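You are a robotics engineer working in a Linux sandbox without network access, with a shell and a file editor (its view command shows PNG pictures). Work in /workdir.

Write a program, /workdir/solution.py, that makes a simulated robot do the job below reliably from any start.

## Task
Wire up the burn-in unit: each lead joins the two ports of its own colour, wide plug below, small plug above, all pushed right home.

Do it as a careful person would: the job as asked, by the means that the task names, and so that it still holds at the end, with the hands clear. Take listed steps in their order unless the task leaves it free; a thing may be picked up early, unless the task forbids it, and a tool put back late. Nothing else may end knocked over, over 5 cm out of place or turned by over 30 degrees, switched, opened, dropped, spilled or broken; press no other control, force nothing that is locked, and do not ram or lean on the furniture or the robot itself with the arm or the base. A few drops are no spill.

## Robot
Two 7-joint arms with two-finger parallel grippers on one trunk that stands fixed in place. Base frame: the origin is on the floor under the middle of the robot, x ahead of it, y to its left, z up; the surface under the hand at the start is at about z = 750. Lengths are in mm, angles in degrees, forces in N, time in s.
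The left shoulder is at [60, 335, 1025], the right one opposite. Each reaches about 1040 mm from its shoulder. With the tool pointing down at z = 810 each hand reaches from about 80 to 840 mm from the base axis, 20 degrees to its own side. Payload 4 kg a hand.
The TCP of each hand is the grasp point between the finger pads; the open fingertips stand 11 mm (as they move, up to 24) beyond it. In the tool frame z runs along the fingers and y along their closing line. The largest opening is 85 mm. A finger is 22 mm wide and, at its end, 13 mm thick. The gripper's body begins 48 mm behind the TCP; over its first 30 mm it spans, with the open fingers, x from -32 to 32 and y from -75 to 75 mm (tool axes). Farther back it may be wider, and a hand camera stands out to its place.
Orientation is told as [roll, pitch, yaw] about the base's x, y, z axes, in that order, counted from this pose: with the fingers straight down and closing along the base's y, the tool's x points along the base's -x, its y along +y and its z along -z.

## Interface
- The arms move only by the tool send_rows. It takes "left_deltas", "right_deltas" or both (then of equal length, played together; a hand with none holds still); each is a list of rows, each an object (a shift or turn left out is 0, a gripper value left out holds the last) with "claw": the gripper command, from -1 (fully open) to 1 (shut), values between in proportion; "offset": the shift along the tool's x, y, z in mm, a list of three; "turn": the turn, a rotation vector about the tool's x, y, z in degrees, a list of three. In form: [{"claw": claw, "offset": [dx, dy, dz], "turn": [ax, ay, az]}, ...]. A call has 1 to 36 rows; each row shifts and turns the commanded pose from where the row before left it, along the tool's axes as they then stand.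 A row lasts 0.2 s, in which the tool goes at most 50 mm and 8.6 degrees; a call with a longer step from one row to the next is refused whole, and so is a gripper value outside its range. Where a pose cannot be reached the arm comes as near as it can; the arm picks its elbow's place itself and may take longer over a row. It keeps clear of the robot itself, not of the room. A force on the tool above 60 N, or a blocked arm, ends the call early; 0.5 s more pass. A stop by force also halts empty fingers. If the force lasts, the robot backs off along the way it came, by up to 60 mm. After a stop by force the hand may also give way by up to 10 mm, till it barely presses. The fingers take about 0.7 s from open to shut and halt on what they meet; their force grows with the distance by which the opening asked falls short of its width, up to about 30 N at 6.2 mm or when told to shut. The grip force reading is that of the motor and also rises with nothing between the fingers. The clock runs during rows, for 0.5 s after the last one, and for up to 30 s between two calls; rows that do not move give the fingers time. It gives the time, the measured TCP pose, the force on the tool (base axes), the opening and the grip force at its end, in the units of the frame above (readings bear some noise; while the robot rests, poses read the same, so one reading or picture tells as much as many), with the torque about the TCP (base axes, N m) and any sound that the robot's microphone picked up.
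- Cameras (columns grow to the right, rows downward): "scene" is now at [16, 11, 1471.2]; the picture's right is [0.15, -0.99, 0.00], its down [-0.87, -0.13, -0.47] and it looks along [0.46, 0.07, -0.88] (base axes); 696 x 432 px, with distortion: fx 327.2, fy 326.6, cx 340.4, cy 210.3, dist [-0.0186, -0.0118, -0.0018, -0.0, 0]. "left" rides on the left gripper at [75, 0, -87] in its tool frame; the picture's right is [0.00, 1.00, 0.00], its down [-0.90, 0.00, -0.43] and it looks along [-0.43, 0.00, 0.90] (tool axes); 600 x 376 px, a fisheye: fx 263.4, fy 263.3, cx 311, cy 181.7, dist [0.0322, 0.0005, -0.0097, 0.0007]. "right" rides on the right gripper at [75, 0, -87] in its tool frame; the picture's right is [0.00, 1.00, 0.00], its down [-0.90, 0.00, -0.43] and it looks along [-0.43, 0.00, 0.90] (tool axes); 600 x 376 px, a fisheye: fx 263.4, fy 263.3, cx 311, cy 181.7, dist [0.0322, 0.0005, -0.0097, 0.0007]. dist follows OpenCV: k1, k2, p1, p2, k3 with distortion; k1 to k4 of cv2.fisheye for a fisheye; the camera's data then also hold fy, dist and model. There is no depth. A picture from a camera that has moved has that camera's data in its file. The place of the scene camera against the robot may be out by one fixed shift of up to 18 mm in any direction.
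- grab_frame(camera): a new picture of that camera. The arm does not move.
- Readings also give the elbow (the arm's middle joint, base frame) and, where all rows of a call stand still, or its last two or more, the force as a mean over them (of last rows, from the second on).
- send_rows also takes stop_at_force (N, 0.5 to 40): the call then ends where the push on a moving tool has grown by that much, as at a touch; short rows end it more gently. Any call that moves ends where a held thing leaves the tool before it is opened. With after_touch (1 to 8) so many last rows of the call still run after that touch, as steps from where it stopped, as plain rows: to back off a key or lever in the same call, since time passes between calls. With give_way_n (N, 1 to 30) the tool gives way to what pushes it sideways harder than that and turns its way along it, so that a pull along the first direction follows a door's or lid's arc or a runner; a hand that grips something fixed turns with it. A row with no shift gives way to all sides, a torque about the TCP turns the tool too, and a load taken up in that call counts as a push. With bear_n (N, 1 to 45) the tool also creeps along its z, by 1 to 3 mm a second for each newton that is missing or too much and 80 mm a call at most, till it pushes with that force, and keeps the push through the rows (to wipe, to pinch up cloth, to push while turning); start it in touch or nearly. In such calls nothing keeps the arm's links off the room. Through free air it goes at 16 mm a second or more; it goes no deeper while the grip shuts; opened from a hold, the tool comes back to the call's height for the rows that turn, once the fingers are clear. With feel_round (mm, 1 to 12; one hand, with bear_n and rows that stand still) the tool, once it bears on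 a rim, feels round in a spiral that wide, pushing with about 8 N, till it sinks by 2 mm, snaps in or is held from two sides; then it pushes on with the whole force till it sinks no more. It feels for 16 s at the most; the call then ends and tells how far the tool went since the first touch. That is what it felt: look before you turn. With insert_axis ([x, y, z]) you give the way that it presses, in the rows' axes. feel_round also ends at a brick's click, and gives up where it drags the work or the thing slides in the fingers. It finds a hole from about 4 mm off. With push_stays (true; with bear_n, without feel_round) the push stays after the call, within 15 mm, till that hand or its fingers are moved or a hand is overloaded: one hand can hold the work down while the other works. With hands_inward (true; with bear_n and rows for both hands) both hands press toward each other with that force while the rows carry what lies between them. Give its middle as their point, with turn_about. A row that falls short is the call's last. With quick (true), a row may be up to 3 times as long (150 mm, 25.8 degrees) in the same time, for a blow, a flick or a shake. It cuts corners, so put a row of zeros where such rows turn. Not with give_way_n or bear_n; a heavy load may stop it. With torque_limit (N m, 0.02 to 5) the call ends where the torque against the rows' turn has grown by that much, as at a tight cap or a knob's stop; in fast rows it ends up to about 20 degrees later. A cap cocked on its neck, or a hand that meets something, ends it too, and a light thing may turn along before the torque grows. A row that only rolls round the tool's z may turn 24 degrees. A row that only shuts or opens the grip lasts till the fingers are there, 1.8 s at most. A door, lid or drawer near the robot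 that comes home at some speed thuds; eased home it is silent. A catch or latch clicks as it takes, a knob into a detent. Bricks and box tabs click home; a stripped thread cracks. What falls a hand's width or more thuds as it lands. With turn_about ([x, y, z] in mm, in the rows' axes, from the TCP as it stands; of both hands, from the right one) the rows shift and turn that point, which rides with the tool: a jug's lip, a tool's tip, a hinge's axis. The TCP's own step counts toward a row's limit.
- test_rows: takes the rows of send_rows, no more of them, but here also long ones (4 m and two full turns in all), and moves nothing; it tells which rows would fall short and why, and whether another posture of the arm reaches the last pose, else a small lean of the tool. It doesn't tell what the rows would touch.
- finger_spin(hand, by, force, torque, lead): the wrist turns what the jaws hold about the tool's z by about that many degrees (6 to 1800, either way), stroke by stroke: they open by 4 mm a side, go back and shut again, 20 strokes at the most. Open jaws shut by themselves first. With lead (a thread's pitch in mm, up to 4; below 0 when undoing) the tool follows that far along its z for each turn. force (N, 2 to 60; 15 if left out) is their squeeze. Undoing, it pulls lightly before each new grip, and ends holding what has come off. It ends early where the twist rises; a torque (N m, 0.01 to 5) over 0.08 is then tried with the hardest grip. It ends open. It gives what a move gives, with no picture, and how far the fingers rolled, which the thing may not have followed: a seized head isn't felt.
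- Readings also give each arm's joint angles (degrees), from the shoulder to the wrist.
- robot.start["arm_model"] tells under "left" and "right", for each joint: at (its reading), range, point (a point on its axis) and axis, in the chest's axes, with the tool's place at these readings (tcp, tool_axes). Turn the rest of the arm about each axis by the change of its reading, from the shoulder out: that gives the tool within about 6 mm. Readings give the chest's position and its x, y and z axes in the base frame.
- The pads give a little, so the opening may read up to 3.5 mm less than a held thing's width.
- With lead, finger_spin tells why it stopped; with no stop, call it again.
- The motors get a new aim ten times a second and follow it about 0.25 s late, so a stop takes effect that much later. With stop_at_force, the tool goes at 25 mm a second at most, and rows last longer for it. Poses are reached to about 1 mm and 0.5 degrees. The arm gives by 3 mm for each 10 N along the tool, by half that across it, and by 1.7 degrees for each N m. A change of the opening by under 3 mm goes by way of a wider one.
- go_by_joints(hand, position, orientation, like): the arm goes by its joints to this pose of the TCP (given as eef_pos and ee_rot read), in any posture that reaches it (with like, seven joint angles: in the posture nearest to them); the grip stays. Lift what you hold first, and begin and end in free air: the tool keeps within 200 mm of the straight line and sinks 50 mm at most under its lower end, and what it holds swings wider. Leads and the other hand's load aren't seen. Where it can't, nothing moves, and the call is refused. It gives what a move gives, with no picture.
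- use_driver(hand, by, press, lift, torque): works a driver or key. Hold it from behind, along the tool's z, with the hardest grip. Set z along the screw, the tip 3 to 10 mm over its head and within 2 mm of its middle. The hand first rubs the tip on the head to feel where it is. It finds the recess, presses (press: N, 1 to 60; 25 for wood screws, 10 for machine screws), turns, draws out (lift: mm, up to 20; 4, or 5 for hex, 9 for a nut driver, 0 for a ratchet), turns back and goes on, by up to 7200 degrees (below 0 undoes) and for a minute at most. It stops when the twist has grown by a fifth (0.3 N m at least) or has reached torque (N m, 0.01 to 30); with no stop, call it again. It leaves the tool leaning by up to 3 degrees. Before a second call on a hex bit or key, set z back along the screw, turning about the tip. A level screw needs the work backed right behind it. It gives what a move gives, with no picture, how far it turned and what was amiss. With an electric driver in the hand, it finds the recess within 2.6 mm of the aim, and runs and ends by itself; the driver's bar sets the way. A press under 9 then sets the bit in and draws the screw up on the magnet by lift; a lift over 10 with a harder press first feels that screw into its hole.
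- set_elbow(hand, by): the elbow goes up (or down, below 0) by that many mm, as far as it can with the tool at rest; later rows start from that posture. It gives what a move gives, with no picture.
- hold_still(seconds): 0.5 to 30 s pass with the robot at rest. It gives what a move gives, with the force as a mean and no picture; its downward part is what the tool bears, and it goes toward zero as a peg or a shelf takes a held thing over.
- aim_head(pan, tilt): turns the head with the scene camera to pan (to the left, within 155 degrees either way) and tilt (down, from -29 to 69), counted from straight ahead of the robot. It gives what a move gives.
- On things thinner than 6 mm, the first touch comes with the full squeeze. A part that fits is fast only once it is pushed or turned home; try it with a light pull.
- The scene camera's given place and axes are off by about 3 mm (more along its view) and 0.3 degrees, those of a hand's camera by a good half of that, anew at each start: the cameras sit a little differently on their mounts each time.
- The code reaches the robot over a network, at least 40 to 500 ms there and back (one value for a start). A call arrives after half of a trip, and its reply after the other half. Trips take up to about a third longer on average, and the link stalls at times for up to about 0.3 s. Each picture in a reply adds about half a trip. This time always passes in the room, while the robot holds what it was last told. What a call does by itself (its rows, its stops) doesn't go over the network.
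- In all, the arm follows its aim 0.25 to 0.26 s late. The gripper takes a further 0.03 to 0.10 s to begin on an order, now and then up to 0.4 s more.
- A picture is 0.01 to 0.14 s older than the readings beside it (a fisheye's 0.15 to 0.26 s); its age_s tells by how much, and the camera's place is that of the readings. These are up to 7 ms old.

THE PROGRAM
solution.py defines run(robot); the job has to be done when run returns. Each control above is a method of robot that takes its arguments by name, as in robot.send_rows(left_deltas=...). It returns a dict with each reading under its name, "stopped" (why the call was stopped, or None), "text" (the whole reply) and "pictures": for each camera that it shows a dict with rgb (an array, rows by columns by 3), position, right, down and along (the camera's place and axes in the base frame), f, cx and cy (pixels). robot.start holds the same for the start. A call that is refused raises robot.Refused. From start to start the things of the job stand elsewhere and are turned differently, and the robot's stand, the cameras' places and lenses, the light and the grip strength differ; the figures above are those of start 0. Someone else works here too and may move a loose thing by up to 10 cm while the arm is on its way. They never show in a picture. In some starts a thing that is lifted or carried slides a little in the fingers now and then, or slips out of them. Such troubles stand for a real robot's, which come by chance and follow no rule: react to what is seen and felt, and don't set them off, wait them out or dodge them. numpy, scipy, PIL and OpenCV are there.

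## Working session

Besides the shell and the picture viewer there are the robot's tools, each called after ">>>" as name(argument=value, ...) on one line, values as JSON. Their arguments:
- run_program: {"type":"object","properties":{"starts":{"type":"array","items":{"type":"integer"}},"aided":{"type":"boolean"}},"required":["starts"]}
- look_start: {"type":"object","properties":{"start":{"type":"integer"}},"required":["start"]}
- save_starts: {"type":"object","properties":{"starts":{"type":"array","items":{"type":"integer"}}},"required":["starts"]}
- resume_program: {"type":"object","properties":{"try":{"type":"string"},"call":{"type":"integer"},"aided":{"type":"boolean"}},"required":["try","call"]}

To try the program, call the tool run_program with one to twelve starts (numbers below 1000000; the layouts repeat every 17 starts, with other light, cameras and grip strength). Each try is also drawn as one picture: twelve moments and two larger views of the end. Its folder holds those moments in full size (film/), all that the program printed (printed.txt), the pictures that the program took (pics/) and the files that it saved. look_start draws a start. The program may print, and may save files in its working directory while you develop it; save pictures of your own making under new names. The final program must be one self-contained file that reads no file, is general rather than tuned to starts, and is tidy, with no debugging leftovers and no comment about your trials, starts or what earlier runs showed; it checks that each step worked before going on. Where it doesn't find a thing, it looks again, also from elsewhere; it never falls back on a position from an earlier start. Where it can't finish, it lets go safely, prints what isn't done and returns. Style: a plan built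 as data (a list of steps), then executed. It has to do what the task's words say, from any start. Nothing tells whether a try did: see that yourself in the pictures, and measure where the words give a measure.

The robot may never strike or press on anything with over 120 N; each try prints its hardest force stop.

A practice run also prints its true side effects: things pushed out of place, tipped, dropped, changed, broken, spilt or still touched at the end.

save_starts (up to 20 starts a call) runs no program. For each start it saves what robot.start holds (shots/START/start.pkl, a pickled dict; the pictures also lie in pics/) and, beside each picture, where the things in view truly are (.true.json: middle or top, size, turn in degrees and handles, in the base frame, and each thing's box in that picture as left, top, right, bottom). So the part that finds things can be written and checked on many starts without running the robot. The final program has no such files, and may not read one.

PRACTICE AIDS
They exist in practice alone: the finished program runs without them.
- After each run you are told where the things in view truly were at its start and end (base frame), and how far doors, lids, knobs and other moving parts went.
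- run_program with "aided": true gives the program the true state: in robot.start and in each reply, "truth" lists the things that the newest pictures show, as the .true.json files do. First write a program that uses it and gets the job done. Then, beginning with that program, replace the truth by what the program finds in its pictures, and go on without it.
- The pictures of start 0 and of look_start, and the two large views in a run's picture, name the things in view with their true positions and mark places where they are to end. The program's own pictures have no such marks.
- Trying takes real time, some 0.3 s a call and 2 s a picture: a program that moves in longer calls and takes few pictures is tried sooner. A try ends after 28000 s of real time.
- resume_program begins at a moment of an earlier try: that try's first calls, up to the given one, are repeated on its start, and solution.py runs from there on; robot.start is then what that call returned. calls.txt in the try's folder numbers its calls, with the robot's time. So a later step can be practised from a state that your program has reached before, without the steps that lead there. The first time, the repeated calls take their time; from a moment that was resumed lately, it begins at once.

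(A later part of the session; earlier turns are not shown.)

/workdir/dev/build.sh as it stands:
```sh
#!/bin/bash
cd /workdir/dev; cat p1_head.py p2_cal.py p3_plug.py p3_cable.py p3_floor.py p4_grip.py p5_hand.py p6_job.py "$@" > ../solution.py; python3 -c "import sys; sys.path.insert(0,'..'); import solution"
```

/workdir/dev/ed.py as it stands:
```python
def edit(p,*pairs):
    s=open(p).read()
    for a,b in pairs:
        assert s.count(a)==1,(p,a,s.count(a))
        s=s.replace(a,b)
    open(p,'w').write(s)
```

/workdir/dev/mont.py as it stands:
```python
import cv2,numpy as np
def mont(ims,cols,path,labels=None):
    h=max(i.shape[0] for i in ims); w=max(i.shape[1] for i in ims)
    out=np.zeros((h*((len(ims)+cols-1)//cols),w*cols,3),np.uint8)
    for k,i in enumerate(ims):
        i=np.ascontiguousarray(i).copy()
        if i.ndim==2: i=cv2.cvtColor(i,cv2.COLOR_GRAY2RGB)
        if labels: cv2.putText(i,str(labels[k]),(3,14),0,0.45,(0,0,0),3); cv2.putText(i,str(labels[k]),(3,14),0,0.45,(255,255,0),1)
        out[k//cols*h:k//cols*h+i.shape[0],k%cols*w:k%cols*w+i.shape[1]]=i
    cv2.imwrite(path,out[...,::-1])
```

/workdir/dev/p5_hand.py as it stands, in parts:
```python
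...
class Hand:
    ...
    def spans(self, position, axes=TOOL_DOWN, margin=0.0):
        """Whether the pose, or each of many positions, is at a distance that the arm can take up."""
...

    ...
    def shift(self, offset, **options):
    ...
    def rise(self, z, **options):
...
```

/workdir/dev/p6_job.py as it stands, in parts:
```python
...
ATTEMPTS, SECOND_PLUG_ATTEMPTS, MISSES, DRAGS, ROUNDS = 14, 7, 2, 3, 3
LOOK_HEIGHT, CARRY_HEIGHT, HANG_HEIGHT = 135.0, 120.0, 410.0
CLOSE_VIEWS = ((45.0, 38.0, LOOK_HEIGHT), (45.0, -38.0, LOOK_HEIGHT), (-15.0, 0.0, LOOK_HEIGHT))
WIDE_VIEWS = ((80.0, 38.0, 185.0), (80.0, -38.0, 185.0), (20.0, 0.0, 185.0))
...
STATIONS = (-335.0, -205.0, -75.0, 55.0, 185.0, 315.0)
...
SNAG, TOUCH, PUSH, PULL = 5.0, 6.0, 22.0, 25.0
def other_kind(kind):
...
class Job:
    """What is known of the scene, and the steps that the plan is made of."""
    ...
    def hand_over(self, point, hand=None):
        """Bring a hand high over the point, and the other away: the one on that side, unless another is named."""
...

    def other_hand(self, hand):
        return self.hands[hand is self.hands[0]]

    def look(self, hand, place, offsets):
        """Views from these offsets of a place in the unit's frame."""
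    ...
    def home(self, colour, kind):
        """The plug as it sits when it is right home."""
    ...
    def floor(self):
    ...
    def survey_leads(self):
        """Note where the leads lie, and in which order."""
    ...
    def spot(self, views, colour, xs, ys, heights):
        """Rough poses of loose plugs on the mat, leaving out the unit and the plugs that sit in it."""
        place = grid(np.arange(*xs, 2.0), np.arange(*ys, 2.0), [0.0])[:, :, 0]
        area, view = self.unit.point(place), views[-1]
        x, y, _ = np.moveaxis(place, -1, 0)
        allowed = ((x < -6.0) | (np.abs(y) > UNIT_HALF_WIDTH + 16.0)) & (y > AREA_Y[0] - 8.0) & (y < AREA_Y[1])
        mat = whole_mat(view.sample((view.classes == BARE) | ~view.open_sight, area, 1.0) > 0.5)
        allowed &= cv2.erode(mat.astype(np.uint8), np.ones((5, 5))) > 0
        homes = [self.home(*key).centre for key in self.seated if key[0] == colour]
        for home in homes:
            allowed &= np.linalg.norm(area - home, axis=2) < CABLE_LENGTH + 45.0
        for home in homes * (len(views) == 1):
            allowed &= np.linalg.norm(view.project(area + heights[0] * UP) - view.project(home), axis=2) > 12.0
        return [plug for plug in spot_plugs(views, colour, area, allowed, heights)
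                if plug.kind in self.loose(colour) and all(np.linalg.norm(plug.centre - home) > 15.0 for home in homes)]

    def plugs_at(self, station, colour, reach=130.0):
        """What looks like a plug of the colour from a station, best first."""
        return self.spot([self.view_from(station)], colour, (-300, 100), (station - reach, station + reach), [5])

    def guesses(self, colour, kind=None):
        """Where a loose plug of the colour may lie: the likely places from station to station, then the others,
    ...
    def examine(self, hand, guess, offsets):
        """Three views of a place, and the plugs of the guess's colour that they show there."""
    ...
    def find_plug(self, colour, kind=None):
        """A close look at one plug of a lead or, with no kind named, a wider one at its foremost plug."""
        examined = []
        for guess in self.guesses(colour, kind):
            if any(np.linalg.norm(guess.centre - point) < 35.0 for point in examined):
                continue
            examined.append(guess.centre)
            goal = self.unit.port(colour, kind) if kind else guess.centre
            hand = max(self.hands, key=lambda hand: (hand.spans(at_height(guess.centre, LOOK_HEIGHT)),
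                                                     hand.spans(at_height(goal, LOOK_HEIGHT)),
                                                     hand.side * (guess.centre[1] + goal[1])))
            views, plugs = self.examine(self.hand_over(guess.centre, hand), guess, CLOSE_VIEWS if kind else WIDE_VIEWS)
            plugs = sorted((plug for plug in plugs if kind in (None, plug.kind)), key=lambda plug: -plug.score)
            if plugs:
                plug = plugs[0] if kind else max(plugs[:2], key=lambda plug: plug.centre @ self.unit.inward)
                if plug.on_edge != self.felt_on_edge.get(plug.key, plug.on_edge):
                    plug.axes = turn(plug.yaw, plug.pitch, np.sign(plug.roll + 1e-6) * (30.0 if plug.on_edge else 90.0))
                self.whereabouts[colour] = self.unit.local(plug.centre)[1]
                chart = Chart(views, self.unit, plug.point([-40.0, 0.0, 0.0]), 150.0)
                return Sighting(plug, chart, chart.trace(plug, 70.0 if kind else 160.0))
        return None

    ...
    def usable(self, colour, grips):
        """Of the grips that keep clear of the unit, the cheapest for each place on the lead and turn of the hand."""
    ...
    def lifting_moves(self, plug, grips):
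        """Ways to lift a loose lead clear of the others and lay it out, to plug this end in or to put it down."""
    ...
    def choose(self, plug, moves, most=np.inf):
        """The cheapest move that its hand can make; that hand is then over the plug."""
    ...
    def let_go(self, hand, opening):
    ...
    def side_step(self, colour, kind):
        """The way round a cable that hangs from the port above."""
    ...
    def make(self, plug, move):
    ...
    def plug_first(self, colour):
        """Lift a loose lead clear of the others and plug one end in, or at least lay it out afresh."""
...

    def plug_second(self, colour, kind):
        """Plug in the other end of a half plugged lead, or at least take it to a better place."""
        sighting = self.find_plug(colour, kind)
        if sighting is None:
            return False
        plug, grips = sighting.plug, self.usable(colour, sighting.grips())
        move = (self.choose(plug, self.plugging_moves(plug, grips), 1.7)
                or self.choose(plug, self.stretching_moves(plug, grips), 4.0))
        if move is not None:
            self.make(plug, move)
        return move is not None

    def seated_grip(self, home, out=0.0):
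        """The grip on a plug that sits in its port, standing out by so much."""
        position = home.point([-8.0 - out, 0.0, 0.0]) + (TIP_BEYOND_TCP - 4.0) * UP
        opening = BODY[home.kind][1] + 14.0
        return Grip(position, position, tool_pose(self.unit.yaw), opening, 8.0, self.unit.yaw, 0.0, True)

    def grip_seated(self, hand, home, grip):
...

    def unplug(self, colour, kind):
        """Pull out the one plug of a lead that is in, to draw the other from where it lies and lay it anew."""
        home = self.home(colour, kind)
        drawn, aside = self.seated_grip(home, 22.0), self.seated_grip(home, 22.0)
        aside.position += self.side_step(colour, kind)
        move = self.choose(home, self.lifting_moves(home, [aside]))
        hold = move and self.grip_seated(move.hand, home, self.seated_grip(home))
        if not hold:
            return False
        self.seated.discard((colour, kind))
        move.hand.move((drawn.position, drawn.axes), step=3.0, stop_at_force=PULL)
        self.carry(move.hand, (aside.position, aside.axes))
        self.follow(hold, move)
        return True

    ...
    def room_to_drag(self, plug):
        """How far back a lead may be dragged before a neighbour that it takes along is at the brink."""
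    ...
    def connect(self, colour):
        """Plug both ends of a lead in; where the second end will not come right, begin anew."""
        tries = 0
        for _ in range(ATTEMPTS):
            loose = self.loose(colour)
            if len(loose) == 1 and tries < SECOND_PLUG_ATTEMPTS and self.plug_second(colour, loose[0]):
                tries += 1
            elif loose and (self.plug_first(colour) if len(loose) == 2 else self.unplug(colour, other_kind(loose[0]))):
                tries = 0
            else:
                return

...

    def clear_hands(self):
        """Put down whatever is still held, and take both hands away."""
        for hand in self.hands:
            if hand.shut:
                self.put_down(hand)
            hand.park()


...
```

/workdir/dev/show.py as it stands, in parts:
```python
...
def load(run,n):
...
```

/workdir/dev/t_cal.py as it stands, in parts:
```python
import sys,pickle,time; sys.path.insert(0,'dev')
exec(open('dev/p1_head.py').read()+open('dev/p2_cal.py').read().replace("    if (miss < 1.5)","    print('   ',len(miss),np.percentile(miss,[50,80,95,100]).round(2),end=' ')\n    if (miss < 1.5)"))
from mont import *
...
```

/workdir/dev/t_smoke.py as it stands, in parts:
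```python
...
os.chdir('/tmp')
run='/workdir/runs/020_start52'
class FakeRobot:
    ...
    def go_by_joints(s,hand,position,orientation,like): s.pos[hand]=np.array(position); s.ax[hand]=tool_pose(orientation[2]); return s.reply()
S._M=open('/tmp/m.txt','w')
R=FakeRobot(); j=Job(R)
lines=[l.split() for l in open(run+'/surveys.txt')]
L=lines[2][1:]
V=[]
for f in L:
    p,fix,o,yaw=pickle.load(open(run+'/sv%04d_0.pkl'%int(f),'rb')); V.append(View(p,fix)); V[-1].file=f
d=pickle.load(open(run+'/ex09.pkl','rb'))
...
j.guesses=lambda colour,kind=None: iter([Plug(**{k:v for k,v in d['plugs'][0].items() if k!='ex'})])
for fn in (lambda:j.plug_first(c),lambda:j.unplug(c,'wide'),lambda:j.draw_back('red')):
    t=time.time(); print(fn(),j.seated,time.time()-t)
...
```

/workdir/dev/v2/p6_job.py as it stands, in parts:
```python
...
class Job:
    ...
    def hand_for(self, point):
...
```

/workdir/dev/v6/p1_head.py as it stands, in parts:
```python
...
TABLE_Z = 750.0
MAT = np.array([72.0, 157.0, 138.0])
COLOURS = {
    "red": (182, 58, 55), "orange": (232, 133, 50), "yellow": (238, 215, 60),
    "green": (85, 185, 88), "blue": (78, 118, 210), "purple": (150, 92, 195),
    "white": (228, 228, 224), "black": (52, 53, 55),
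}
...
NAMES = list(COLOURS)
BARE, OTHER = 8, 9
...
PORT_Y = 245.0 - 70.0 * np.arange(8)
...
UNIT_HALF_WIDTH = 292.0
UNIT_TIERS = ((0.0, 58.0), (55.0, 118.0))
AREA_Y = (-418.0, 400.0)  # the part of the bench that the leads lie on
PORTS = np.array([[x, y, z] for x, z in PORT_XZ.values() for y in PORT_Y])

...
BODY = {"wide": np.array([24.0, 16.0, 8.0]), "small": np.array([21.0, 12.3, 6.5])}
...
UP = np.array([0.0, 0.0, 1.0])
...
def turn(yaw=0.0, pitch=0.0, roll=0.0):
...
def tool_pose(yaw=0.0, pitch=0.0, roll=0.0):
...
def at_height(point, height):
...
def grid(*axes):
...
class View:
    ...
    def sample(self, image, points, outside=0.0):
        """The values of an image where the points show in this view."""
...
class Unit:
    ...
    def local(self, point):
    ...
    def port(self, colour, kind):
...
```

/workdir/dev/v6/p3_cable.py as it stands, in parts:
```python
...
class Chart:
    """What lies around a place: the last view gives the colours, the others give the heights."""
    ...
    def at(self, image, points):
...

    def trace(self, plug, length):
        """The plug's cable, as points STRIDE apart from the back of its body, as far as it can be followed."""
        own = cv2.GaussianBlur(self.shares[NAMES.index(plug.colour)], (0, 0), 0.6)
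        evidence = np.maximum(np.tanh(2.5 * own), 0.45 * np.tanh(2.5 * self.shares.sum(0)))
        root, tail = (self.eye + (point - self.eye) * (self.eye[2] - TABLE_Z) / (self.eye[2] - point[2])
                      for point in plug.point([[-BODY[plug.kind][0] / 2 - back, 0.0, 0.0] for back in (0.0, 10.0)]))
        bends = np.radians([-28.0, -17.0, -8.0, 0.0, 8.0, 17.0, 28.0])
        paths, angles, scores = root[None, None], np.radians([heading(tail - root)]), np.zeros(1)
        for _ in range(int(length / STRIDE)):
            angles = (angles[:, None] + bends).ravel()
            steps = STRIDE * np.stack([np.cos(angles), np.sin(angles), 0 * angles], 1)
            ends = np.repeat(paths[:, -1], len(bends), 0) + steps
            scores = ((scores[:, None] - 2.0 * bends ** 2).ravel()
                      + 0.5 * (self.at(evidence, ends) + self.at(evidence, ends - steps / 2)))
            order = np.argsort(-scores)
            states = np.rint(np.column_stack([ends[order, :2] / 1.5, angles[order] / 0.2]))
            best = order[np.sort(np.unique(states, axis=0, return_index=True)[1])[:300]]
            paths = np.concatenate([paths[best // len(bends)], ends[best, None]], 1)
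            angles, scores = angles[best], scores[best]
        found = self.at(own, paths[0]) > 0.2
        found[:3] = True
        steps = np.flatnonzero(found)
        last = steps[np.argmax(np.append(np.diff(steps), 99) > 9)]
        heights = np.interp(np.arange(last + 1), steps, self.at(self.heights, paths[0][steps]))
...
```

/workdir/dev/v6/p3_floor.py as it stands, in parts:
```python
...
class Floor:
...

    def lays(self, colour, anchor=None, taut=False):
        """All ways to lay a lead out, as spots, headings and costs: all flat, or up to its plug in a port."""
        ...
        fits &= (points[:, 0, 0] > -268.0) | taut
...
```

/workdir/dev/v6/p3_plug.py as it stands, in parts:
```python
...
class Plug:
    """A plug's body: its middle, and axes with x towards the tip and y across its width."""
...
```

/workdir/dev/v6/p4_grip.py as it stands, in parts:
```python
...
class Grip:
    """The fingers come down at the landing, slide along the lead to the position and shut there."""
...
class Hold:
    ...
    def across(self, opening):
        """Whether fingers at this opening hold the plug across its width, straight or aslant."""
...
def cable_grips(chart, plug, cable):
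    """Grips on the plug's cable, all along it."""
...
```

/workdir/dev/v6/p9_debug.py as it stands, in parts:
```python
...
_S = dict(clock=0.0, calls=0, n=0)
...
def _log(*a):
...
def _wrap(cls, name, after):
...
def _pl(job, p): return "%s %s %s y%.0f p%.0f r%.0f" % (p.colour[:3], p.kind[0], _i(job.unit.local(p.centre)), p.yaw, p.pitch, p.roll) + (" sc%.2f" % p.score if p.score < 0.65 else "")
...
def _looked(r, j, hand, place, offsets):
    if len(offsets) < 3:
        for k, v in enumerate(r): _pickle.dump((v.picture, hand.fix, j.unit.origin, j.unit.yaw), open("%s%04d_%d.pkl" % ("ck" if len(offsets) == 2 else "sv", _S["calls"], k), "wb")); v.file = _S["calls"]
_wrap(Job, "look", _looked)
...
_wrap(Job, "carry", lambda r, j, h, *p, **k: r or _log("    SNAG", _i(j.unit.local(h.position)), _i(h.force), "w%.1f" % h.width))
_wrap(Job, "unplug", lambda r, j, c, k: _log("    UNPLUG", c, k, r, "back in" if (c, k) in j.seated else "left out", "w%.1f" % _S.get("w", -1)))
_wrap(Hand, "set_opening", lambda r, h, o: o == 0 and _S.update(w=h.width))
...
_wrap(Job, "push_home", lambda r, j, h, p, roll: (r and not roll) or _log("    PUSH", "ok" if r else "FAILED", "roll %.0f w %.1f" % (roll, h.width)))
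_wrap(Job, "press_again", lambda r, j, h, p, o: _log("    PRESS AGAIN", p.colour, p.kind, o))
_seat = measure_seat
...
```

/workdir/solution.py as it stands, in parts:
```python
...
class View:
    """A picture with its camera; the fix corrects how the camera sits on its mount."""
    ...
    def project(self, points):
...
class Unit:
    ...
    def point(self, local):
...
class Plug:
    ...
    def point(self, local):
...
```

View /workdir/v/a.png

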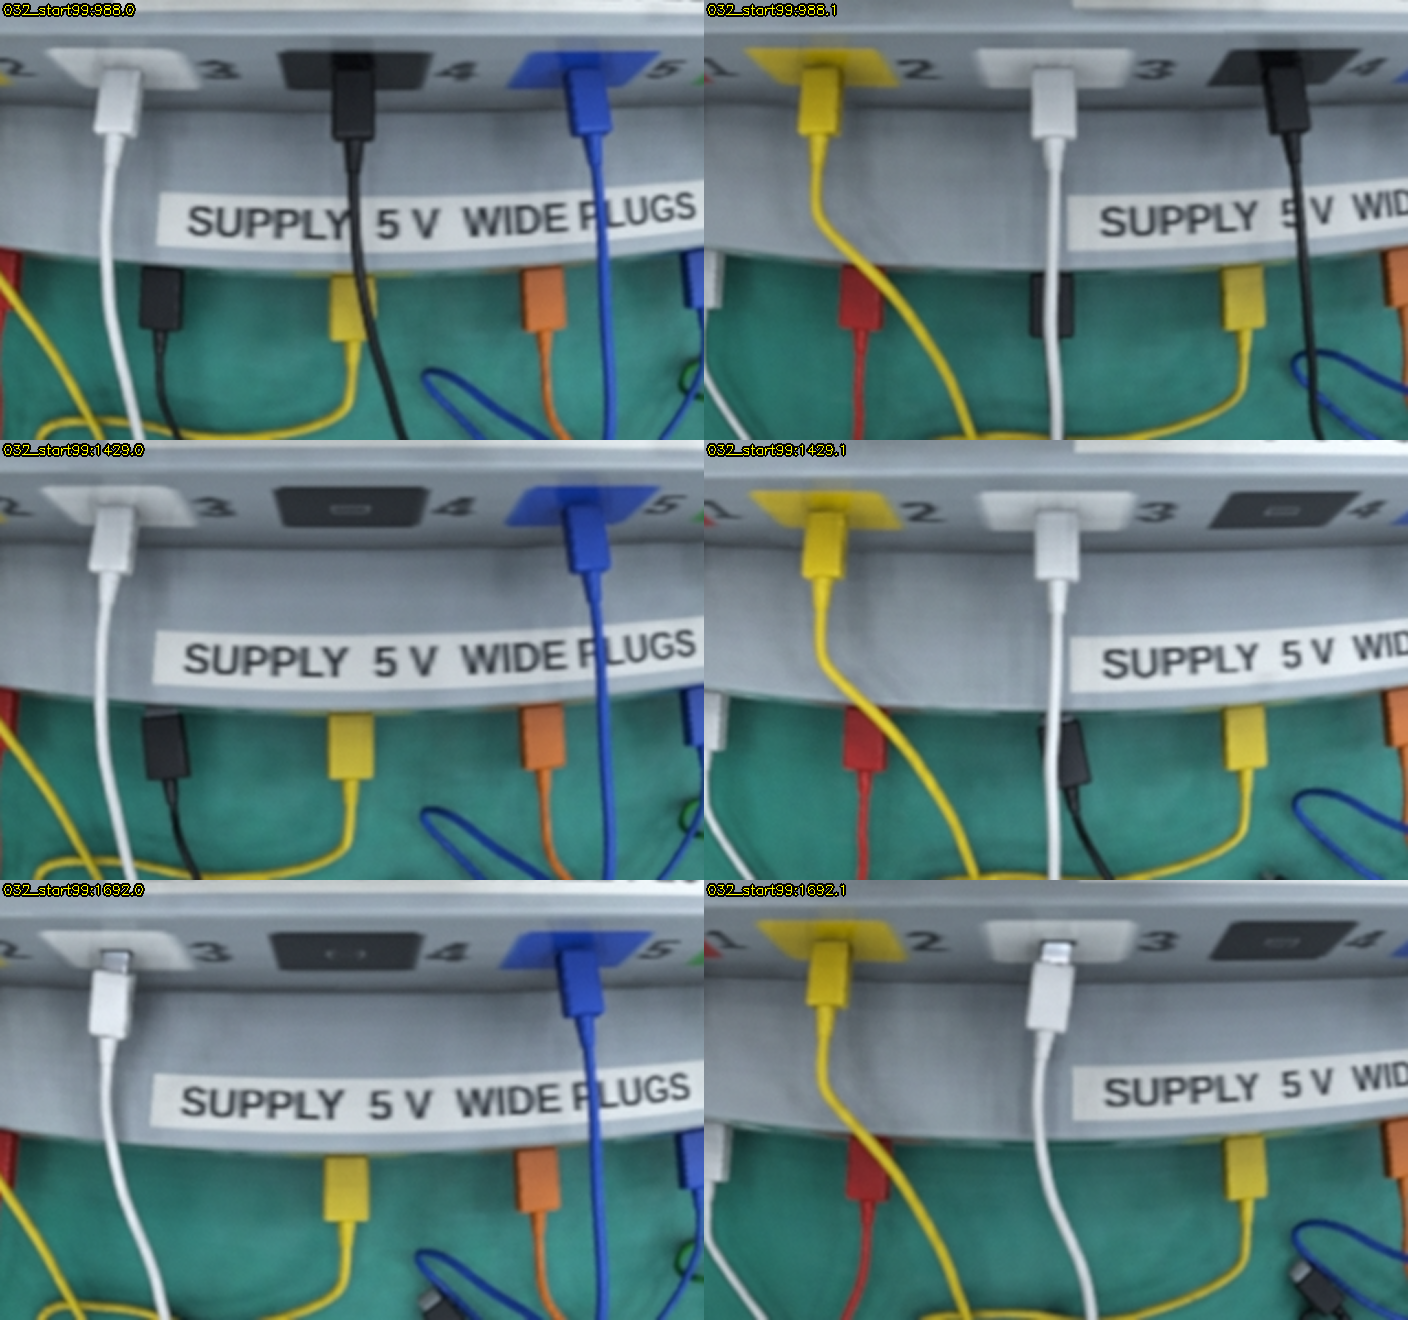

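View /workdir/v/b.png

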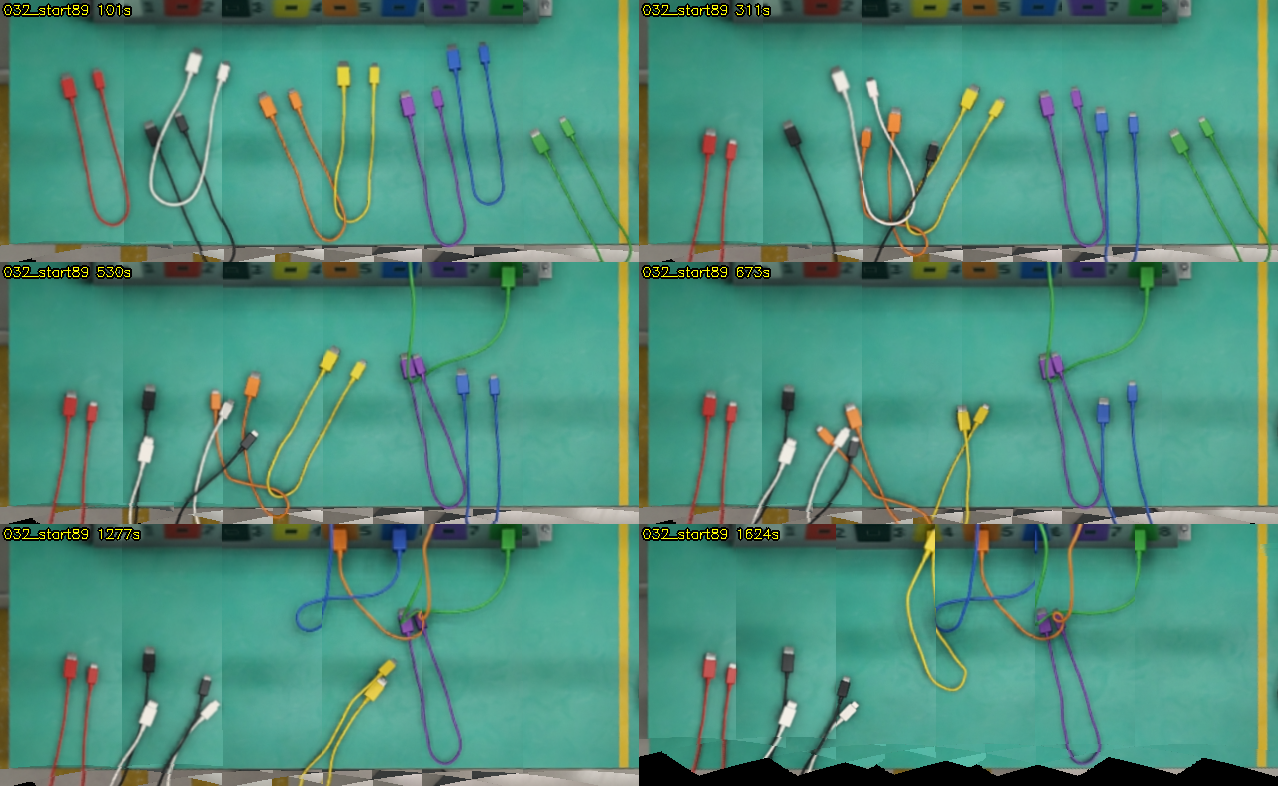

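```bash
cd /workdir; cat dev/full.py; cat > /tmp/z.py <<'EOF'
import sys,pickle; sys.path.insert(0,'dev'); sys.path.insert(0,'.')
from solution import *
from mont import mont
ims=[];labs=[]
def crop(v,pt,half=55,s=4):
    u,w=v.project(pt).astype(int); im=np.pad(v.rgb,((half,half),(half,half),(0,0)))[w:w+2*half,u:u+2*half]
    return cv2.resize(im[::-1,::-1],None,fx=s,fy=s,interpolation=cv2.INTER_CUBIC)
for n,k,pt in ((21,0,None),(22,0,None),(42,0,(-25,35,35)),(42,1,(-25,35,35)),(42,2,(-25,35,35)),(24,0,(-25,35,35))):
    d=pickle.load(open('runs/032_start89/ex%02d.pkl'%n,'rb')); U=Unit(*d['unit']); v=View(*d['views'][k])
    ims.append(crop(v,U.point(pt) if pt else d['point']-[15,0,0])); labs.append('%d.%d'%(n,k))
mont(ims,3,'v/a.png',labs)
EOF
python3 /tmp/z.py
```

```text
"""full.py RUN n.k ... : whole views, unit at the top"""
import sys; sys.path.insert(0,'dev')
from show import *
ims=[];labs=[]
for a in sys.argv[1:]:
    if '_' in a: run=a; continue
    a,k=a.split('.'); d=load(run,a); ims.append(d['V'][int(k)].rgb[::-1,::-1].copy()); labs.append(f"{run[4:]} {a} {d['colour']}")
mont(ims,2,'v/a.png',labs)
```

View /workdir/v/a.png

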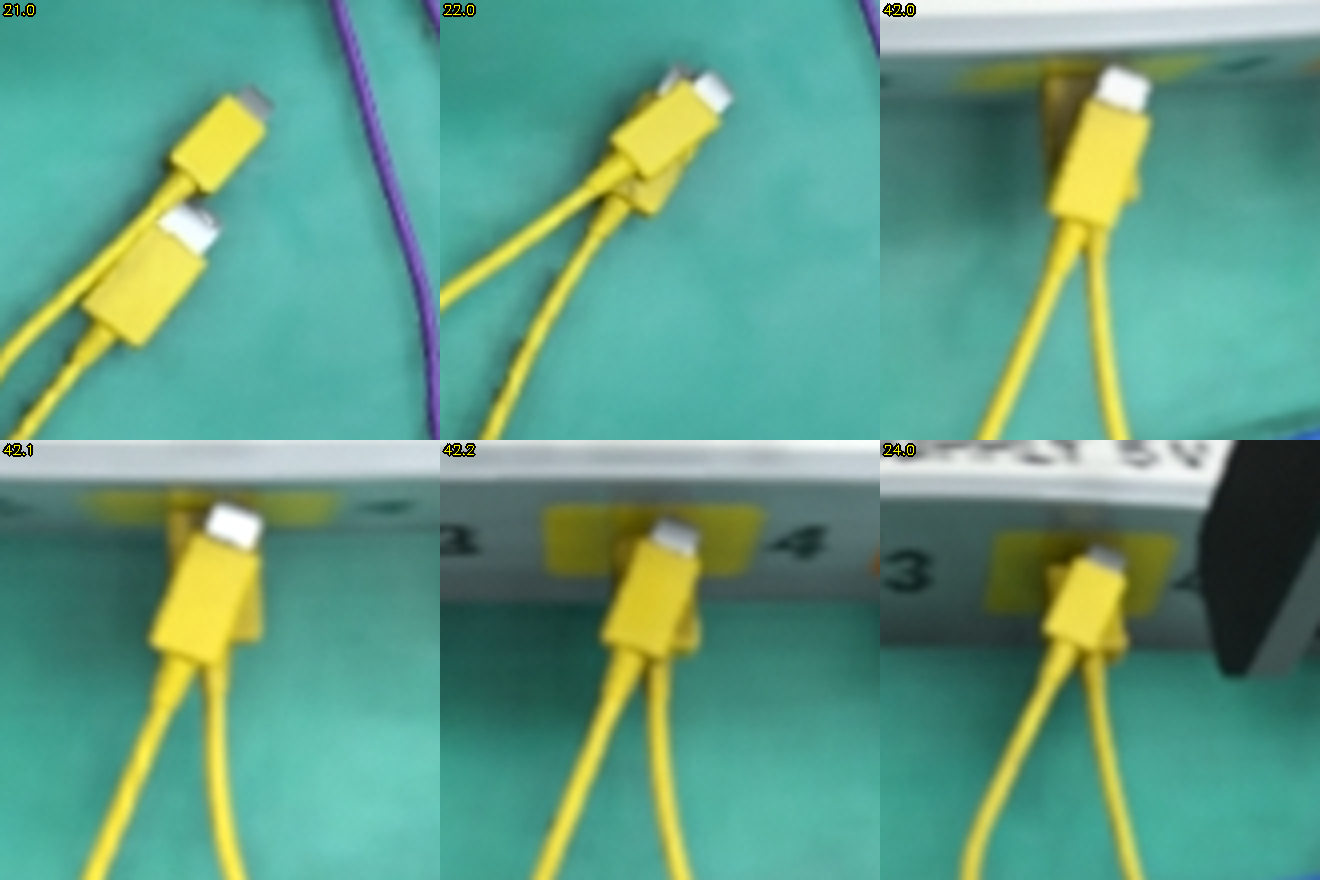

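```bash
cd /workdir; head -14 runs/032_start89/log.txt | cut -c1-150; cat > dev/fake.py <<'EOF'
import sys,pickle,os,glob,time; sys.path.insert(0,'/workdir'); sys.path.insert(0,'/workdir/dev')
exec(open('/workdir/dev/t_smoke.py').read().split("S._M=open")[0])
S._M=open('/tmp/m.txt','w')
def job_at(run,t,ex=1):
    run='/workdir/runs/'+run
    L=min((l.split() for l in open(run+'/surveys.txt')),key=lambda l:abs(float(l[0])-t))[1:]
    R=FakeRobot(); j=Job(R); V=[]
    for f in L:
        p,fix,o,yaw=pickle.load(open(run+'/sv%04d_0.pkl'%int(f),'rb')); V.append(View(p,fix)); V[-1].file=f
    d=pickle.load(open(run+'/ex%02d.pkl'%ex,'rb'))
    j.unit=Unit(*d['unit']); S._S['job']=j; j.seated=set(d['seated'])
    V.sort(key=lambda v:j.unit.local(v.centre)[1])
    j.view_from=lambda st: V[STATIONS.index(st)]
    j.whereabouts={c:0. for c in NAMES}
    return j
EOF
cat > /tmp/z.py <<'EOF'
exec(open('/workdir/dev/fake.py').read())
j=job_at('032_start89',101); j.survey_leads(); print(j.row)
g=next(j.guesses('purple')); print(S._pl(j,g), j.room_to_drag(g))
for st in STATIONS:
    print(st,[S._pl(j,p)+' %.2f'%p.score for c in NAMES for p in j.plugs_at(st,c,190.)[:3] if j.unit.local(p.centre)[0]<-240])
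EOF
python3 /tmp/z.py
```

```text
[34 75s] unit True (640.1,-60.0,750.0) -0.12 wrbyobpgrywbbgop
[48 101s] order ['green', 'purple', 'orange', 'blue', 'yellow', 'black', 'white', 'red'] row ['green', 'blue', 'purple', 'yellow', 'black', 'orange', 
[63 131s] ex1 blu s (-42,-219,3) y9 p-0 r0 | r drag b138 c0.0 ok w1.9
[89 174s] ex2 red s (-76,283,3) y14 p-0 r0 | l drag b138 c0.0 ok w1.3
[107 201s]     ! l []    (-180,210,28) (-0,0,2)
[110 205s] ex3 whi w (-53,159,4) y-17 p0 r0 | l drag b140 c0.0 FAIL w-1.0
[128 236s] ex4 ora s (-101,27,3) y21 p-0 r0 | r drag b82 c0.0 ok w1.3
[152 278s] ex5 bla s (-131,174,3) y22 p-0 r0 sc0.60 | l drag b26 c0.1 ok w1.9
[187 337s] ex6 yel w (-100,-18,4) y-27 p0 r0 | r drag b60 c0.0 FAIL w0.0
[206 369s] ex7 whi w (-78,149,4) y18 p-0 r0 | l drag b116 c0.0 ok w0.9
[239 421s] ex8 gre w (-157,-293,4) y28 p-0 r0 | r lay b4 c0.0 >(-225,-75) h-60 C0.3 ok w15.8
[264 480s] ex9 gre s (-239,-88,3) y132 p-0 r0 | r plug b4 c0.3 ok w12.7
[299 552s] ex10 ora w (-132,83,7) y-14 p2 r3 | l drag b108 c0.1 ok w1.6
[323 594s] ex11 blu w (-130,-191,4) y6 p-0 r0 | r drag b68 c0.1 ok w1.8
['green', 'blue', 'purple', 'yellow', 'black', 'orange', 'white', 'red']
pur s (-99,-159,5) y15 p-0 r0 -42.34606438490442
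-335.0 ['whi s (-291,-430,5) y75 p-0 r0 sc0.51 0.51', 'whi s (-291,-392,5) y83 p0 r-90 sc0.33 0.33', 'whi w (-294,-432,5) y75 p-0 r-90 sc0.33 0.33', 'bla w (-295,-214,5) y-68 p0 r0 sc0.36 0.36', 'bla s (-295,-212,5) y-68 p0 r0 sc0.30 0.30', 'bla w (-299,-186,5) y90 p-0 r0 sc0.29 0.29']
-205.0 ['whi w (-295,-341,5) y68 p-0 r0 sc0.39 0.39', 'whi s (-295,-341,5) y68 p-0 r0 sc0.30 0.30', 'bla s (-292,-92,5) y98 p-0 r0 0.76', 'bla w (-292,-94,5) y98 p-0 r-90 0.67', 'bla s (-290,-128,5) y-90 p-0 r-90 sc0.64 0.64']
-75.0 ['whi w (-298,-233,5) y60 p-0 r0 sc0.32 0.32', 'whi s (-297,-227,5) y60 p-0 r0 sc0.24 0.24', 'whi w (-299,-246,5) y53 p-0 r0 sc0.23 0.23', 'bla s (-290,2,5) y90 p-0 r-90 0.67', 'bla w (-291,4,5) y90 p-0 r-90 sc0.56 0.56', 'bla s (-291,6,5) y90 p-0 r0 sc0.24 0.24']
55.0 []
185.0 ['yel w (-292,326,5) y98 p-0 r-90 sc0.52 0.52', 'yel s (-291,330,5) y98 p-0 r0 sc0.51 0.51', 'yel s (-292,328,5) y98 p-0 r-90 sc0.48 0.48']
315.0 []
```

```bash
cd /workdir; cat > dev/t_seat.py <<'EOF'
exec(open('/workdir/dev/fake.py').read())
import collections
slots=pickle.load(open('/workdir/runs/032_start99/ex01.pkl','rb'))['unit'][2]
old=S._seat
exec(open('/workdir/dev/seat_new.py').read())
rows=[]
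for f in sorted(glob.glob('/workdir/runs/0[23]*/ck*_0.pkl')):
    D=[pickle.load(open(g,'rb')) for g in (f,f.replace('_0.pkl','_1.pkl'))]
    V=[View(d[0],d[1]) for d in D]; j=Job(FakeRobot()); j.unit=Unit(D[0][2],D[0][3],slots)
    st=np.mean([j.unit.local(v.centre)[1] for v in V])
    for key,slot in slots.items():
        if abs(PORT_Y[slot]-st)<70:
            h=j.home(*key); e=j.home(*key); e.centre=e.centre+[0,35*np.sign(st-PORT_Y[slot]),0]
            rows.append((f[14:-6],key,old(V,h),measure_seat(V,h),old(V,e),measure_seat(V,e)))
print(len(rows))
by=collections.defaultdict(list)
for r in rows: by[r[1]].append(r[2:])
for k,v in sorted(by.items()):
    v=np.array(v); ok=v[:,1]<7
    print(k,'old',np.percentile(v[v[:,0]<7,0],[5,50,95]).round(1),'new',np.percentile(v[ok,1],[5,50,95]).round(1),'ghosts',(v[:,2]<7).sum(),(v[:,3]<7).sum(),'of',len(v))
for r in rows:
    if max(r[2],r[3])>1.4 and not (r[2]==r[3]==np.inf): print(r[0],*r[1],r[2],r[3])
EOF
cat > dev/seat_new.py <<'EOF'
def nearest_colour(rgb):
    """The index of the lead colour, or BARE for the mat, of which each of these colours is most nearly a shade."""
    colours = np.array([*COLOURS.values(), MAT])
    shades = (rgb @ colours.T / (colours * colours).sum(1)).clip(0.45, 1.2)
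    return np.linalg.norm(rgb[..., None, :] - shades[..., None] * colours, axis=-1).argmin(-1)


def measure_seat(views, home):
    """How far a plug's rear stands out from its place when right home; infinite if none is seen there."""
    step = 0.25
    length, width, height = BODY[home.kind]
    outs, sides = np.arange(-3.0, 11.1, step), np.arange(-6.0, 6.1, step)
    shifts = grid(-outs, sides, [0.0])
    corner = np.array([[-length / 2, y, 0.0] for y in np.linspace(3.5, width / 2 - 1.0, 3)])
    flank = np.array([[x - length / 2, width / 2, 0.0] for x in (1.5, 3.0, 4.5, 6.0)])
    strengths = []
    for view in views:
        eye = (view.centre - home.centre) @ home.axes
        edges = []
        for points, outward in ((corner, [-1, 0, 0]), (flank, [0, 1, 0])):
            for mirror in ([1, 1, 1], [1, -1, 1]):
                edge, normal = points * mirror, np.multiply(outward, mirror)
                edge = shifts + edge + height / 2 * UP * np.sign((edge[0] - eye) @ normal)
                inside, outside = (view.sample(view.balanced, home.point(edge + gap * normal)) for gap in (-0.9, 0.9))
                own = nearest_colour(inside) == NAMES.index(home.colour)
                edges.append((np.linalg.norm(inside - outside, axis=-1).clip(0, 120) * own).mean(-1))
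        strengths.append(edges)
    edges = np.max(strengths, 0)
    score = np.sqrt(edges).sum(0)
    i, j = np.unravel_index(score.argmax(), score.shape)
    return outs[i] if np.sort(edges[:, i, j])[1] > 15.0 else np.inf
EOF
time python3 dev/t_seat.py
```

```text
792
('black', 'small') old [-0.8  0.   1. ] new [-1.  -0.2  1.1] ghosts 0 0 of 58
('black', 'wide') old [-0.1  0.5  1.8] new [-0.8 -0.2  1.2] ghosts 0 0 of 58
('blue', 'small') old [-0.2  0.2  0.8] new [-0.2  0.2  0.8] ghosts 0 0 of 46
('blue', 'wide') old [-0.5  0.2  1. ] new [-0.5  0.2  1. ] ghosts 0 0 of 46
('green', 'small') old [-0.5  0.2  1.2] new [-0.8  0.2  1. ] ghosts 0 0 of 46
('green', 'wide') old [-0.5  0.   0.8] new [-0.2  0.   0.8] ghosts 1 0 of 51
('orange', 'small') old [-1.4  0.   0.5] new [-1.2  0.   0.5] ghosts 0 0 of 51
('orange', 'wide') old [-0.2  0.8  1.2] new [-0.5  0.2  0.8] ghosts 0 0 of 46
('purple', 'small') old [-0.2  0.2  0.5] new [-0.1  0.2  0.5] ghosts 1 0 of 51
('purple', 'wide') old [-0.4  0.2  0.8] new [-0.6  0.   0.8] ghosts 2 0 of 51
('red', 'small') old [-0.5  0.   0.5] new [-0.5  0.   0.5] ghosts 0 0 of 43
('red', 'wide') old [0.  0.2 0.8] new [-0.2  0.   0.5] ghosts 0 0 of 43
('white', 'small') old [-1.5 -1.   0.5] new [-1.8 -1.   0.5] ghosts 0 0 of 58
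('white', 'wide') old [0.2 0.5 0.8] new [-0.5  0.   0.5] ghosts 0 0 of 43
('yellow', 'small') old [-1.5 -1.  -0.5] new [-1.5 -1.  -0.3] ghosts 0 0 of 43
('yellow', 'wide') old [-0.2  0.5  1.8] new [-0.3  0.2  1.5] ghosts 0 0 of 58
021_start63/ck1509 green small 1.75 1.5
021_start63/ck1738 green small 2.5 2.5
021_start65/ck1219 black wide 1.75 1.25
021_start65/ck1219 yellow wide 1.5 1.0
021_start65/ck1242 black wide 1.5 1.0
021_start65/ck1242 yellow wide 1.5 1.25
021_start65/ck1267 black wide 1.5 0.75
021_start65/ck1267 yellow wide 1.5 1.5
021_start65/ck1621 black wide 1.75 1.0
021_start65/ck1621 yellow wide 1.5 1.5
021_start65/ck1646 black wide 1.75 1.25
021_start65/ck1646 yellow wide 2.0 1.5
021_start65/ck1669 black wide 1.75 1.0
021_start65/ck1669 yellow wide 1.75 1.25
021_start65/ck1669 white small 0.75 1.5
021_start65/ck1720 black wide 1.5 1.25
021_start65/ck1720 yellow wide 1.5 1.5
021_start68/ck1544 green wide 2.0 2.0
031_start79/ck0815 orange wide 1.25 1.5
031_start88/ck0921 blue wide 1.25 1.5
032_start99/ck0988 black wide 9.0 1.25
032_start99/ck0988 yellow wide 2.25 2.0
032_start99/ck1003 black wide 9.0 1.25
032_start99/ck1003 yellow wide 1.75 1.25
032_start99/ck1429 black wide 4.75 3.5
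032_start99/ck1429 yellow wide 1.75 1.75
032_start99/ck1444 black wide 1.5 1.25
032_start99/ck1444 yellow wide 1.5 1.5
032_start99/ck1692 black wide 2.5 inf
032_start99/ck1692 yellow wide 1.75 1.5
032_start99/ck1692 white small 7.0 7.25
real	1m57.502s
user	1m56.748s
sys	0m0.985s
```

```bash
cd /workdir; python3 - <<'EOF'
import sys; sys.path.insert(0,'/workdir/dev')
from ed import edit
s=open('dev/p3_plug.py').read()
s=s[:s.index('def measure_seat')]+open('dev/seat_new.py').read()
open('dev/p3_plug.py','w').write(s)
edit('dev/p1_head.py',("AREA_Y = (-418.0, 400.0)  # the part of the bench that the leads lie on\n",
 "AREA_X, AREA_Y = (-282.0, 100.0), (-418.0, 400.0)  # the part of the bench that the leads lie on\n"))
edit('dev/p3_floor.py',('''    def lays(self, colour''','''    def heaps(self, colour):
        """The places where most of a lead lies close together, as at its plugs, the fullest first."""
        x, y, _ = np.moveaxis(self.cells, -1, 0)
        own = self.leads[NAMES.index(colour)] & (x > AREA_X[0]) & (y > AREA_Y[0] + 30.0)
        amount = cv2.GaussianBlur(own.astype(np.float32), (0, 0), 4.0)
        peaks = (amount == maximum_filter(amount, 31)) & (amount > 0.08)
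        return self.unit.point(self.cells[peaks][np.argsort(-amount[peaks])])

    def lays(self, colour'''))
edit('dev/p3_cable.py',('''    def trace(self, plug, length):''','''    def likeness(self, colour, cable):
        """How much of the colour there is along a run of cable."""
        return self.at(self.shares[NAMES.index(colour)], cable).clip(0.0, 0.5).sum()

    def trace(self, plug, length):'''))
s=open('dev/p6_job.py').read()
edit('dev/p6_job.py',
("""        allowed = ((x < -6.0) | (np.abs(y) > UNIT_HALF_WIDTH + 16.0)) & (y > AREA_Y[0] - 8.0) & (y < AREA_Y[1])
""","""        allowed = (x < -6.0) | (np.abs(y) > UNIT_HALF_WIDTH + 16.0)
        allowed &= (x > AREA_X[0]) & (y > AREA_Y[0] - 8.0) & (y < AREA_Y[1])
"""),
("colour, (-300, 100), (station - reach","colour, (-300.0, AREA_X[1]), (station - reach"),
("""            goal = self.unit.port(colour, kind) if kind else guess.centre
            hand = max(self.hands, key=lambda hand: (hand.spans(at_height(guess.centre, LOOK_HEIGHT)),
                                                     hand.spans(at_height(goal, LOOK_HEIGHT)),
                                                     hand.side * (guess.centre[1] + goal[1])))
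            views, plugs = self.examine(self.hand_over(guess.centre, hand), guess, CLOSE_VIEWS if kind else WIDE_VIEWS)
""","""            hand = self.hand_for(guess.centre, self.unit.port(colour, kind) if kind else guess.centre)
            views, plugs = self.examine(self.hand_over(guess.centre, hand), guess, CLOSE_VIEWS if kind else WIDE_VIEWS)
"""),
("""    def other_hand(self, hand):""","""    def hand_for(self, *points):
        \"\"\"The hand that is better placed for the points, for the first of them above all.\"\"\"
        return max(self.hands, key=lambda hand: ([hand.spans(at_height(point, LOOK_HEIGHT)) for point in points],
                                                 hand.side * np.sum(points, 0)[1]))

    def other_hand(self, hand):"""),
("""    def plug_second(self, colour, kind):""","""    def shake_out(self, colour):
        \"\"\"Lift a loose lead by its cable and lay it out afresh: its plugs are hidden, or one lies on the other.\"\"\"
        for heap in self.floor.heaps(colour)[:4]:
            views = self.look(self.hand_over(heap, self.hand_for(heap)), self.unit.local(heap), WIDE_VIEWS)
            chart = Chart(views, self.unit, heap, 150.0)
            stand_ins = [Plug(colour, "wide", heap, turn(yaw)) for yaw in range(0, 360, 20)]
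            runs = sorted(((plug, chart.trace(plug, 100.0)) for plug in stand_ins),
                          key=lambda run: -chart.likeness(colour, run[1]))[:4]
            grips = [grip for plug, cable in runs if chart.likeness(colour, cable) > 0.25 * len(cable)
                     for grip in cable_grips(chart, plug, cable)]
            move = self.choose(runs[0][0], self.lifting_moves(runs[0][0], self.usable(colour, grips)))
            if move is not None:
                self.make(runs[0][0], move)
                return True
        return False

    def plug_second(self, colour, kind):"""),
("""    def unplug(self, colour, kind):
        \"\"\"Pull out the one plug of a lead that is in, to draw the other from where it lies and lay it anew.\"\"\"
        home = self.home(colour, kind)
        drawn, aside = self.seated_grip(home, 22.0), self.seated_grip(home, 22.0)
        aside.position += self.side_step(colour, kind)
""","""    def unplug(self, colour, kind, plug_back):
        \"\"\"Pull out the one plug of a lead that is in, to draw the other from where it lies and lay it anew.\"\"\"
        home = self.home(colour, kind)
        drawn, aside = self.seated_grip(home, 22.0), self.seated_grip(home, 22.0)
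        aside.position += self.side_step(colour, kind)
        aside.for_plugging = plug_back
"""),
("return Grip(position, position, tool_pose(self.unit.yaw), opening, 8.0, self.unit.yaw, 0.0, True)","return Grip(position, position, tool_pose(self.unit.yaw), opening, 8.0, self.unit.yaw, 0.0)"),
(s[s.index("        tries = 0\n        for _ in range(ATTEMPTS):"):s.index("    def clear_hands")],
'''        tries = restarts = 0
        for _ in range(ATTEMPTS):
            loose = self.loose(colour)
            if len(loose) == 2 and (self.plug_first(colour) or self.shake_out(colour)):
                tries = 0
            elif len(loose) == 1 and tries < SECOND_PLUG_ATTEMPTS and self.plug_second(colour, loose[0]):
                tries += 1
            elif len(loose) == 1 and self.unplug(colour, other_kind(loose[0]), plug_back=restarts == 0):
                tries, restarts = 0, restarts + 1
                if restarts > 1:
                    self.shake_out(colour)
            else:
                return

    def press_again(self, hand, home, out):
        """Push home a plug that stands out by so much; where none was seen, feel for one. False if there is none."""
        seen = np.isfinite(out)
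        hold = self.grip_seated(hand, home, self.seated_grip(home, out if seen else 0.0))
        felt = hold is not None and hold.across(hand.width)
        if felt:
            hand.shift(22.0 * self.unit.inward, step=2.0, stop_at_force=PUSH)
            self.pressed.add(home.key)
        if hold is not None:
            self.let_go(hand, hold.grip.opening)
        hand.rise(TABLE_Z + 165.0, step=20.0)
        return felt or seen and hold is None

    def check_ports(self, station):
        """Look from above at the ports near a station: press home what stands out, and note what is missing."""
        keys = [key for key, slot in self.unit.slots.items() if abs(PORT_Y[slot] - station) < 70.0]
        if self.checked.issuperset(self.seated.intersection(keys)):
            return
        hand = self.hand_over(self.unit.point([-60.0, station, 0.0]))
        for last in (False, False, True):
            hand.rise(TABLE_Z + 160.0)
            views = self.look(hand, (65.0, station), [(0.0, -35.0, 160.0), (0.0, 35.0, 160.0)])
            seats = {key: measure_seat(views, self.home(*key)) for key in keys}
            self.checked.update(key for key in keys if seats[key] <= (2.6 if key in self.pressed else 1.4))
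            self.seated.update(key for key in keys if np.isfinite(seats[key]))
            doubtful = [key for key in keys if key in self.seated and key not in self.checked]
            if last or not doubtful:
                return
            self.seated -= {key for key in doubtful if not self.press_again(hand, self.home(*key), seats[key])}

'''))
edit('dev/p9_debug.py',("lambda r, j, c, k: _log(\"    UNPLUG\"","lambda r, j, c, k, **o: _log(\"    UNPLUG\""),
('''_log("    PRESS AGAIN", p.colour, p.kind, o))''','''_log("    PRESS AGAIN", p.colour, p.kind, o, r, "w%.1f" % _S.get("w", -1)))
_wrap(Job, "shake_out", lambda r, j, c: _log("    SHAKE OUT", c, r))'''),
("    if len(offsets) < 3:\n","    if len(offsets) == 3 and offsets is WIDE_VIEWS: _pickle.dump([(v.picture, hand.fix) for v in r], open('wide%04d.pkl' % _S['calls'], 'wb'))\n    if len(offsets) < 3:\n"))
edit('dev/t_smoke.py',("j.unplug(c,'wide')","j.unplug(c,'wide',True)"))
EOF
dev/build.sh p9_debug.py; rm /tmp/log.txt; python3 dev/t_smoke.py | tail -7; awk 'length>120 {print FILENAME":"FNR": "length": "$0}' dev/p[1-6]*.py
cat > /tmp/z.py <<'EOF'
exec(open('/workdir/dev/fake.py').read())
j=job_at('032_start89',101); j.survey_leads(); print(j.row)
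g=next(j.guesses('purple')); print(S._pl(j,g), j.room_to_drag(g))
for t in (101,673,1277):
    j=job_at('032_start89',t)
    for c in NAMES: print(t,c,[tuple(j.unit.local(h)[:2].round().astype(int).tolist()) for h in j.floor.heaps(c)[:4]])
EOF
python3 /tmp/z.py; grep -n "" runs/032_start89/surveys.txt | sed -n 5,22p
```

```text
['green', 'blue', 'purple', 'yellow', 'orange', 'white', 'black', 'red'] 2.7025692462921143
green [('small', array([425.16531625,  46.47932878, 753.25      ]))]
True set() 1.9598863124847412
dev/p6_job.py:188: 121:         return self.spot([self.view_from(station)], colour, (-300.0, AREA_X[1]), (station - reach, station + reach), [5])
['green', 'blue', 'purple', 'yellow', 'orange', 'black', 'white', 'red']
pur s (-99,-159,5) y15 p-0 r0 201.1237279747377
101 red [(-84, 322), (-74, 282), (-256, 254), (-224, 292)]
101 orange [(-110, 62), (-234, -30)]
101 yellow [(-70, -36), (-70, -76), (-124, -74), (-198, -70)]
101 green [(-158, -294)]
101 blue [(-50, -180), (-42, -220), (-158, -238), (-164, -196)]
101 purple [(-108, -120), (-100, -158), (-164, -174), (-262, -194)]
101 white [(-52, 158), (-62, 120), (-114, 184), (-208, 214)]
101 black [(-146, 212), (-132, 174), (-260, 120), (-248, 170)]
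673 red [(-160, 320), (-260, 334), (-92, -116), (-196, 126)]
673 orange [(-174, 130), (-262, 104), (-188, -22)]
673 yellow [(-180, -16)]
673 green [(-60, -124), (-104, -156), (-26, -248)]
673 blue [(-168, -194), (-144, -230), (-236, -238), (-166, 304)]
673 purple [(-106, -130), (-206, -140), (-254, -146), (-250, -186)]
673 white [(-218, 218), (-198, 146), (-150, -194), (-142, 316)]
673 black [(-152, 216), (-216, 134), (-174, -22), (-176, 326)]
1277 red [(-160, 320), (-228, 298), (-92, -140), (-182, 144)]
1277 orange [(-20, -32), (-58, -146), (-106, -88), (-246, -26)]
1277 yellow [(-186, -74), (-258, -22)]
1277 green [(-78, -122), (-80, -200), (-22, -250), (-18, -94)]
1277 blue [(-68, -12), (-20, -18), (-20, -108), (-62, -70)]
1277 purple [(-104, -122), (-222, -140), (-228, -180), (-158, -158)]
1277 white [(-218, 218), (-212, 138), (-176, -88), (-142, 316)]
1277 black [(-152, 218), (-184, 146), (-100, -130), (-274, 242)]
5:530 273 275 277 279 283 285
6:673 355 357 351 361 363 365
7:754 412 410 406 401 399 403
8:771 403 399 401 406 410 412
9:896 448 456 458 460 464 466
10:1006 508 510 512 514 518 520
11:1099 551 553 547 557 559 561
12:1106 561 559 557 547 553 551
13:1262 613 615 617 619 623 625
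14:1262 625 623 619 617 615 613
15:1277 613 615 617 619 623 625
16:1439 670 672 676 678 680 682
17:1446 682 680 678 676 672 670
18:1624 759 749 742 740 744 754
19:1783 811 813 818 820 822 824
20:1935 874 872 879 881 883 885
21:2097 943 945 950 952 954 956
22:2253 1012 1010 1017 1019 1021 1023Traceback (most recent call last):
  File "/workdir/dev/t_smoke.py", line 42, in <module>
    t=time.time(); print(fn(),j.seated,time.time()-t)
                         ~~^^
  File "/workdir/dev/t_smoke.py", line 41, in <lambda>
    for fn in (lambda:j.plug_first(c),lambda:j.unplug(c,'wide',True),lambda:j.draw_back('red')):
                                             ~~~~~~~~^^^^^^^^^^^^^^^
  File "/workdir/solution.py", line 1713, in outer
    r = inner(*a, **k); after(r, *a, **k); return r
                        ~~~~~^^^^^^^^^^^^
TypeError: <lambda>() takes 4 positional arguments but 5 were given
```

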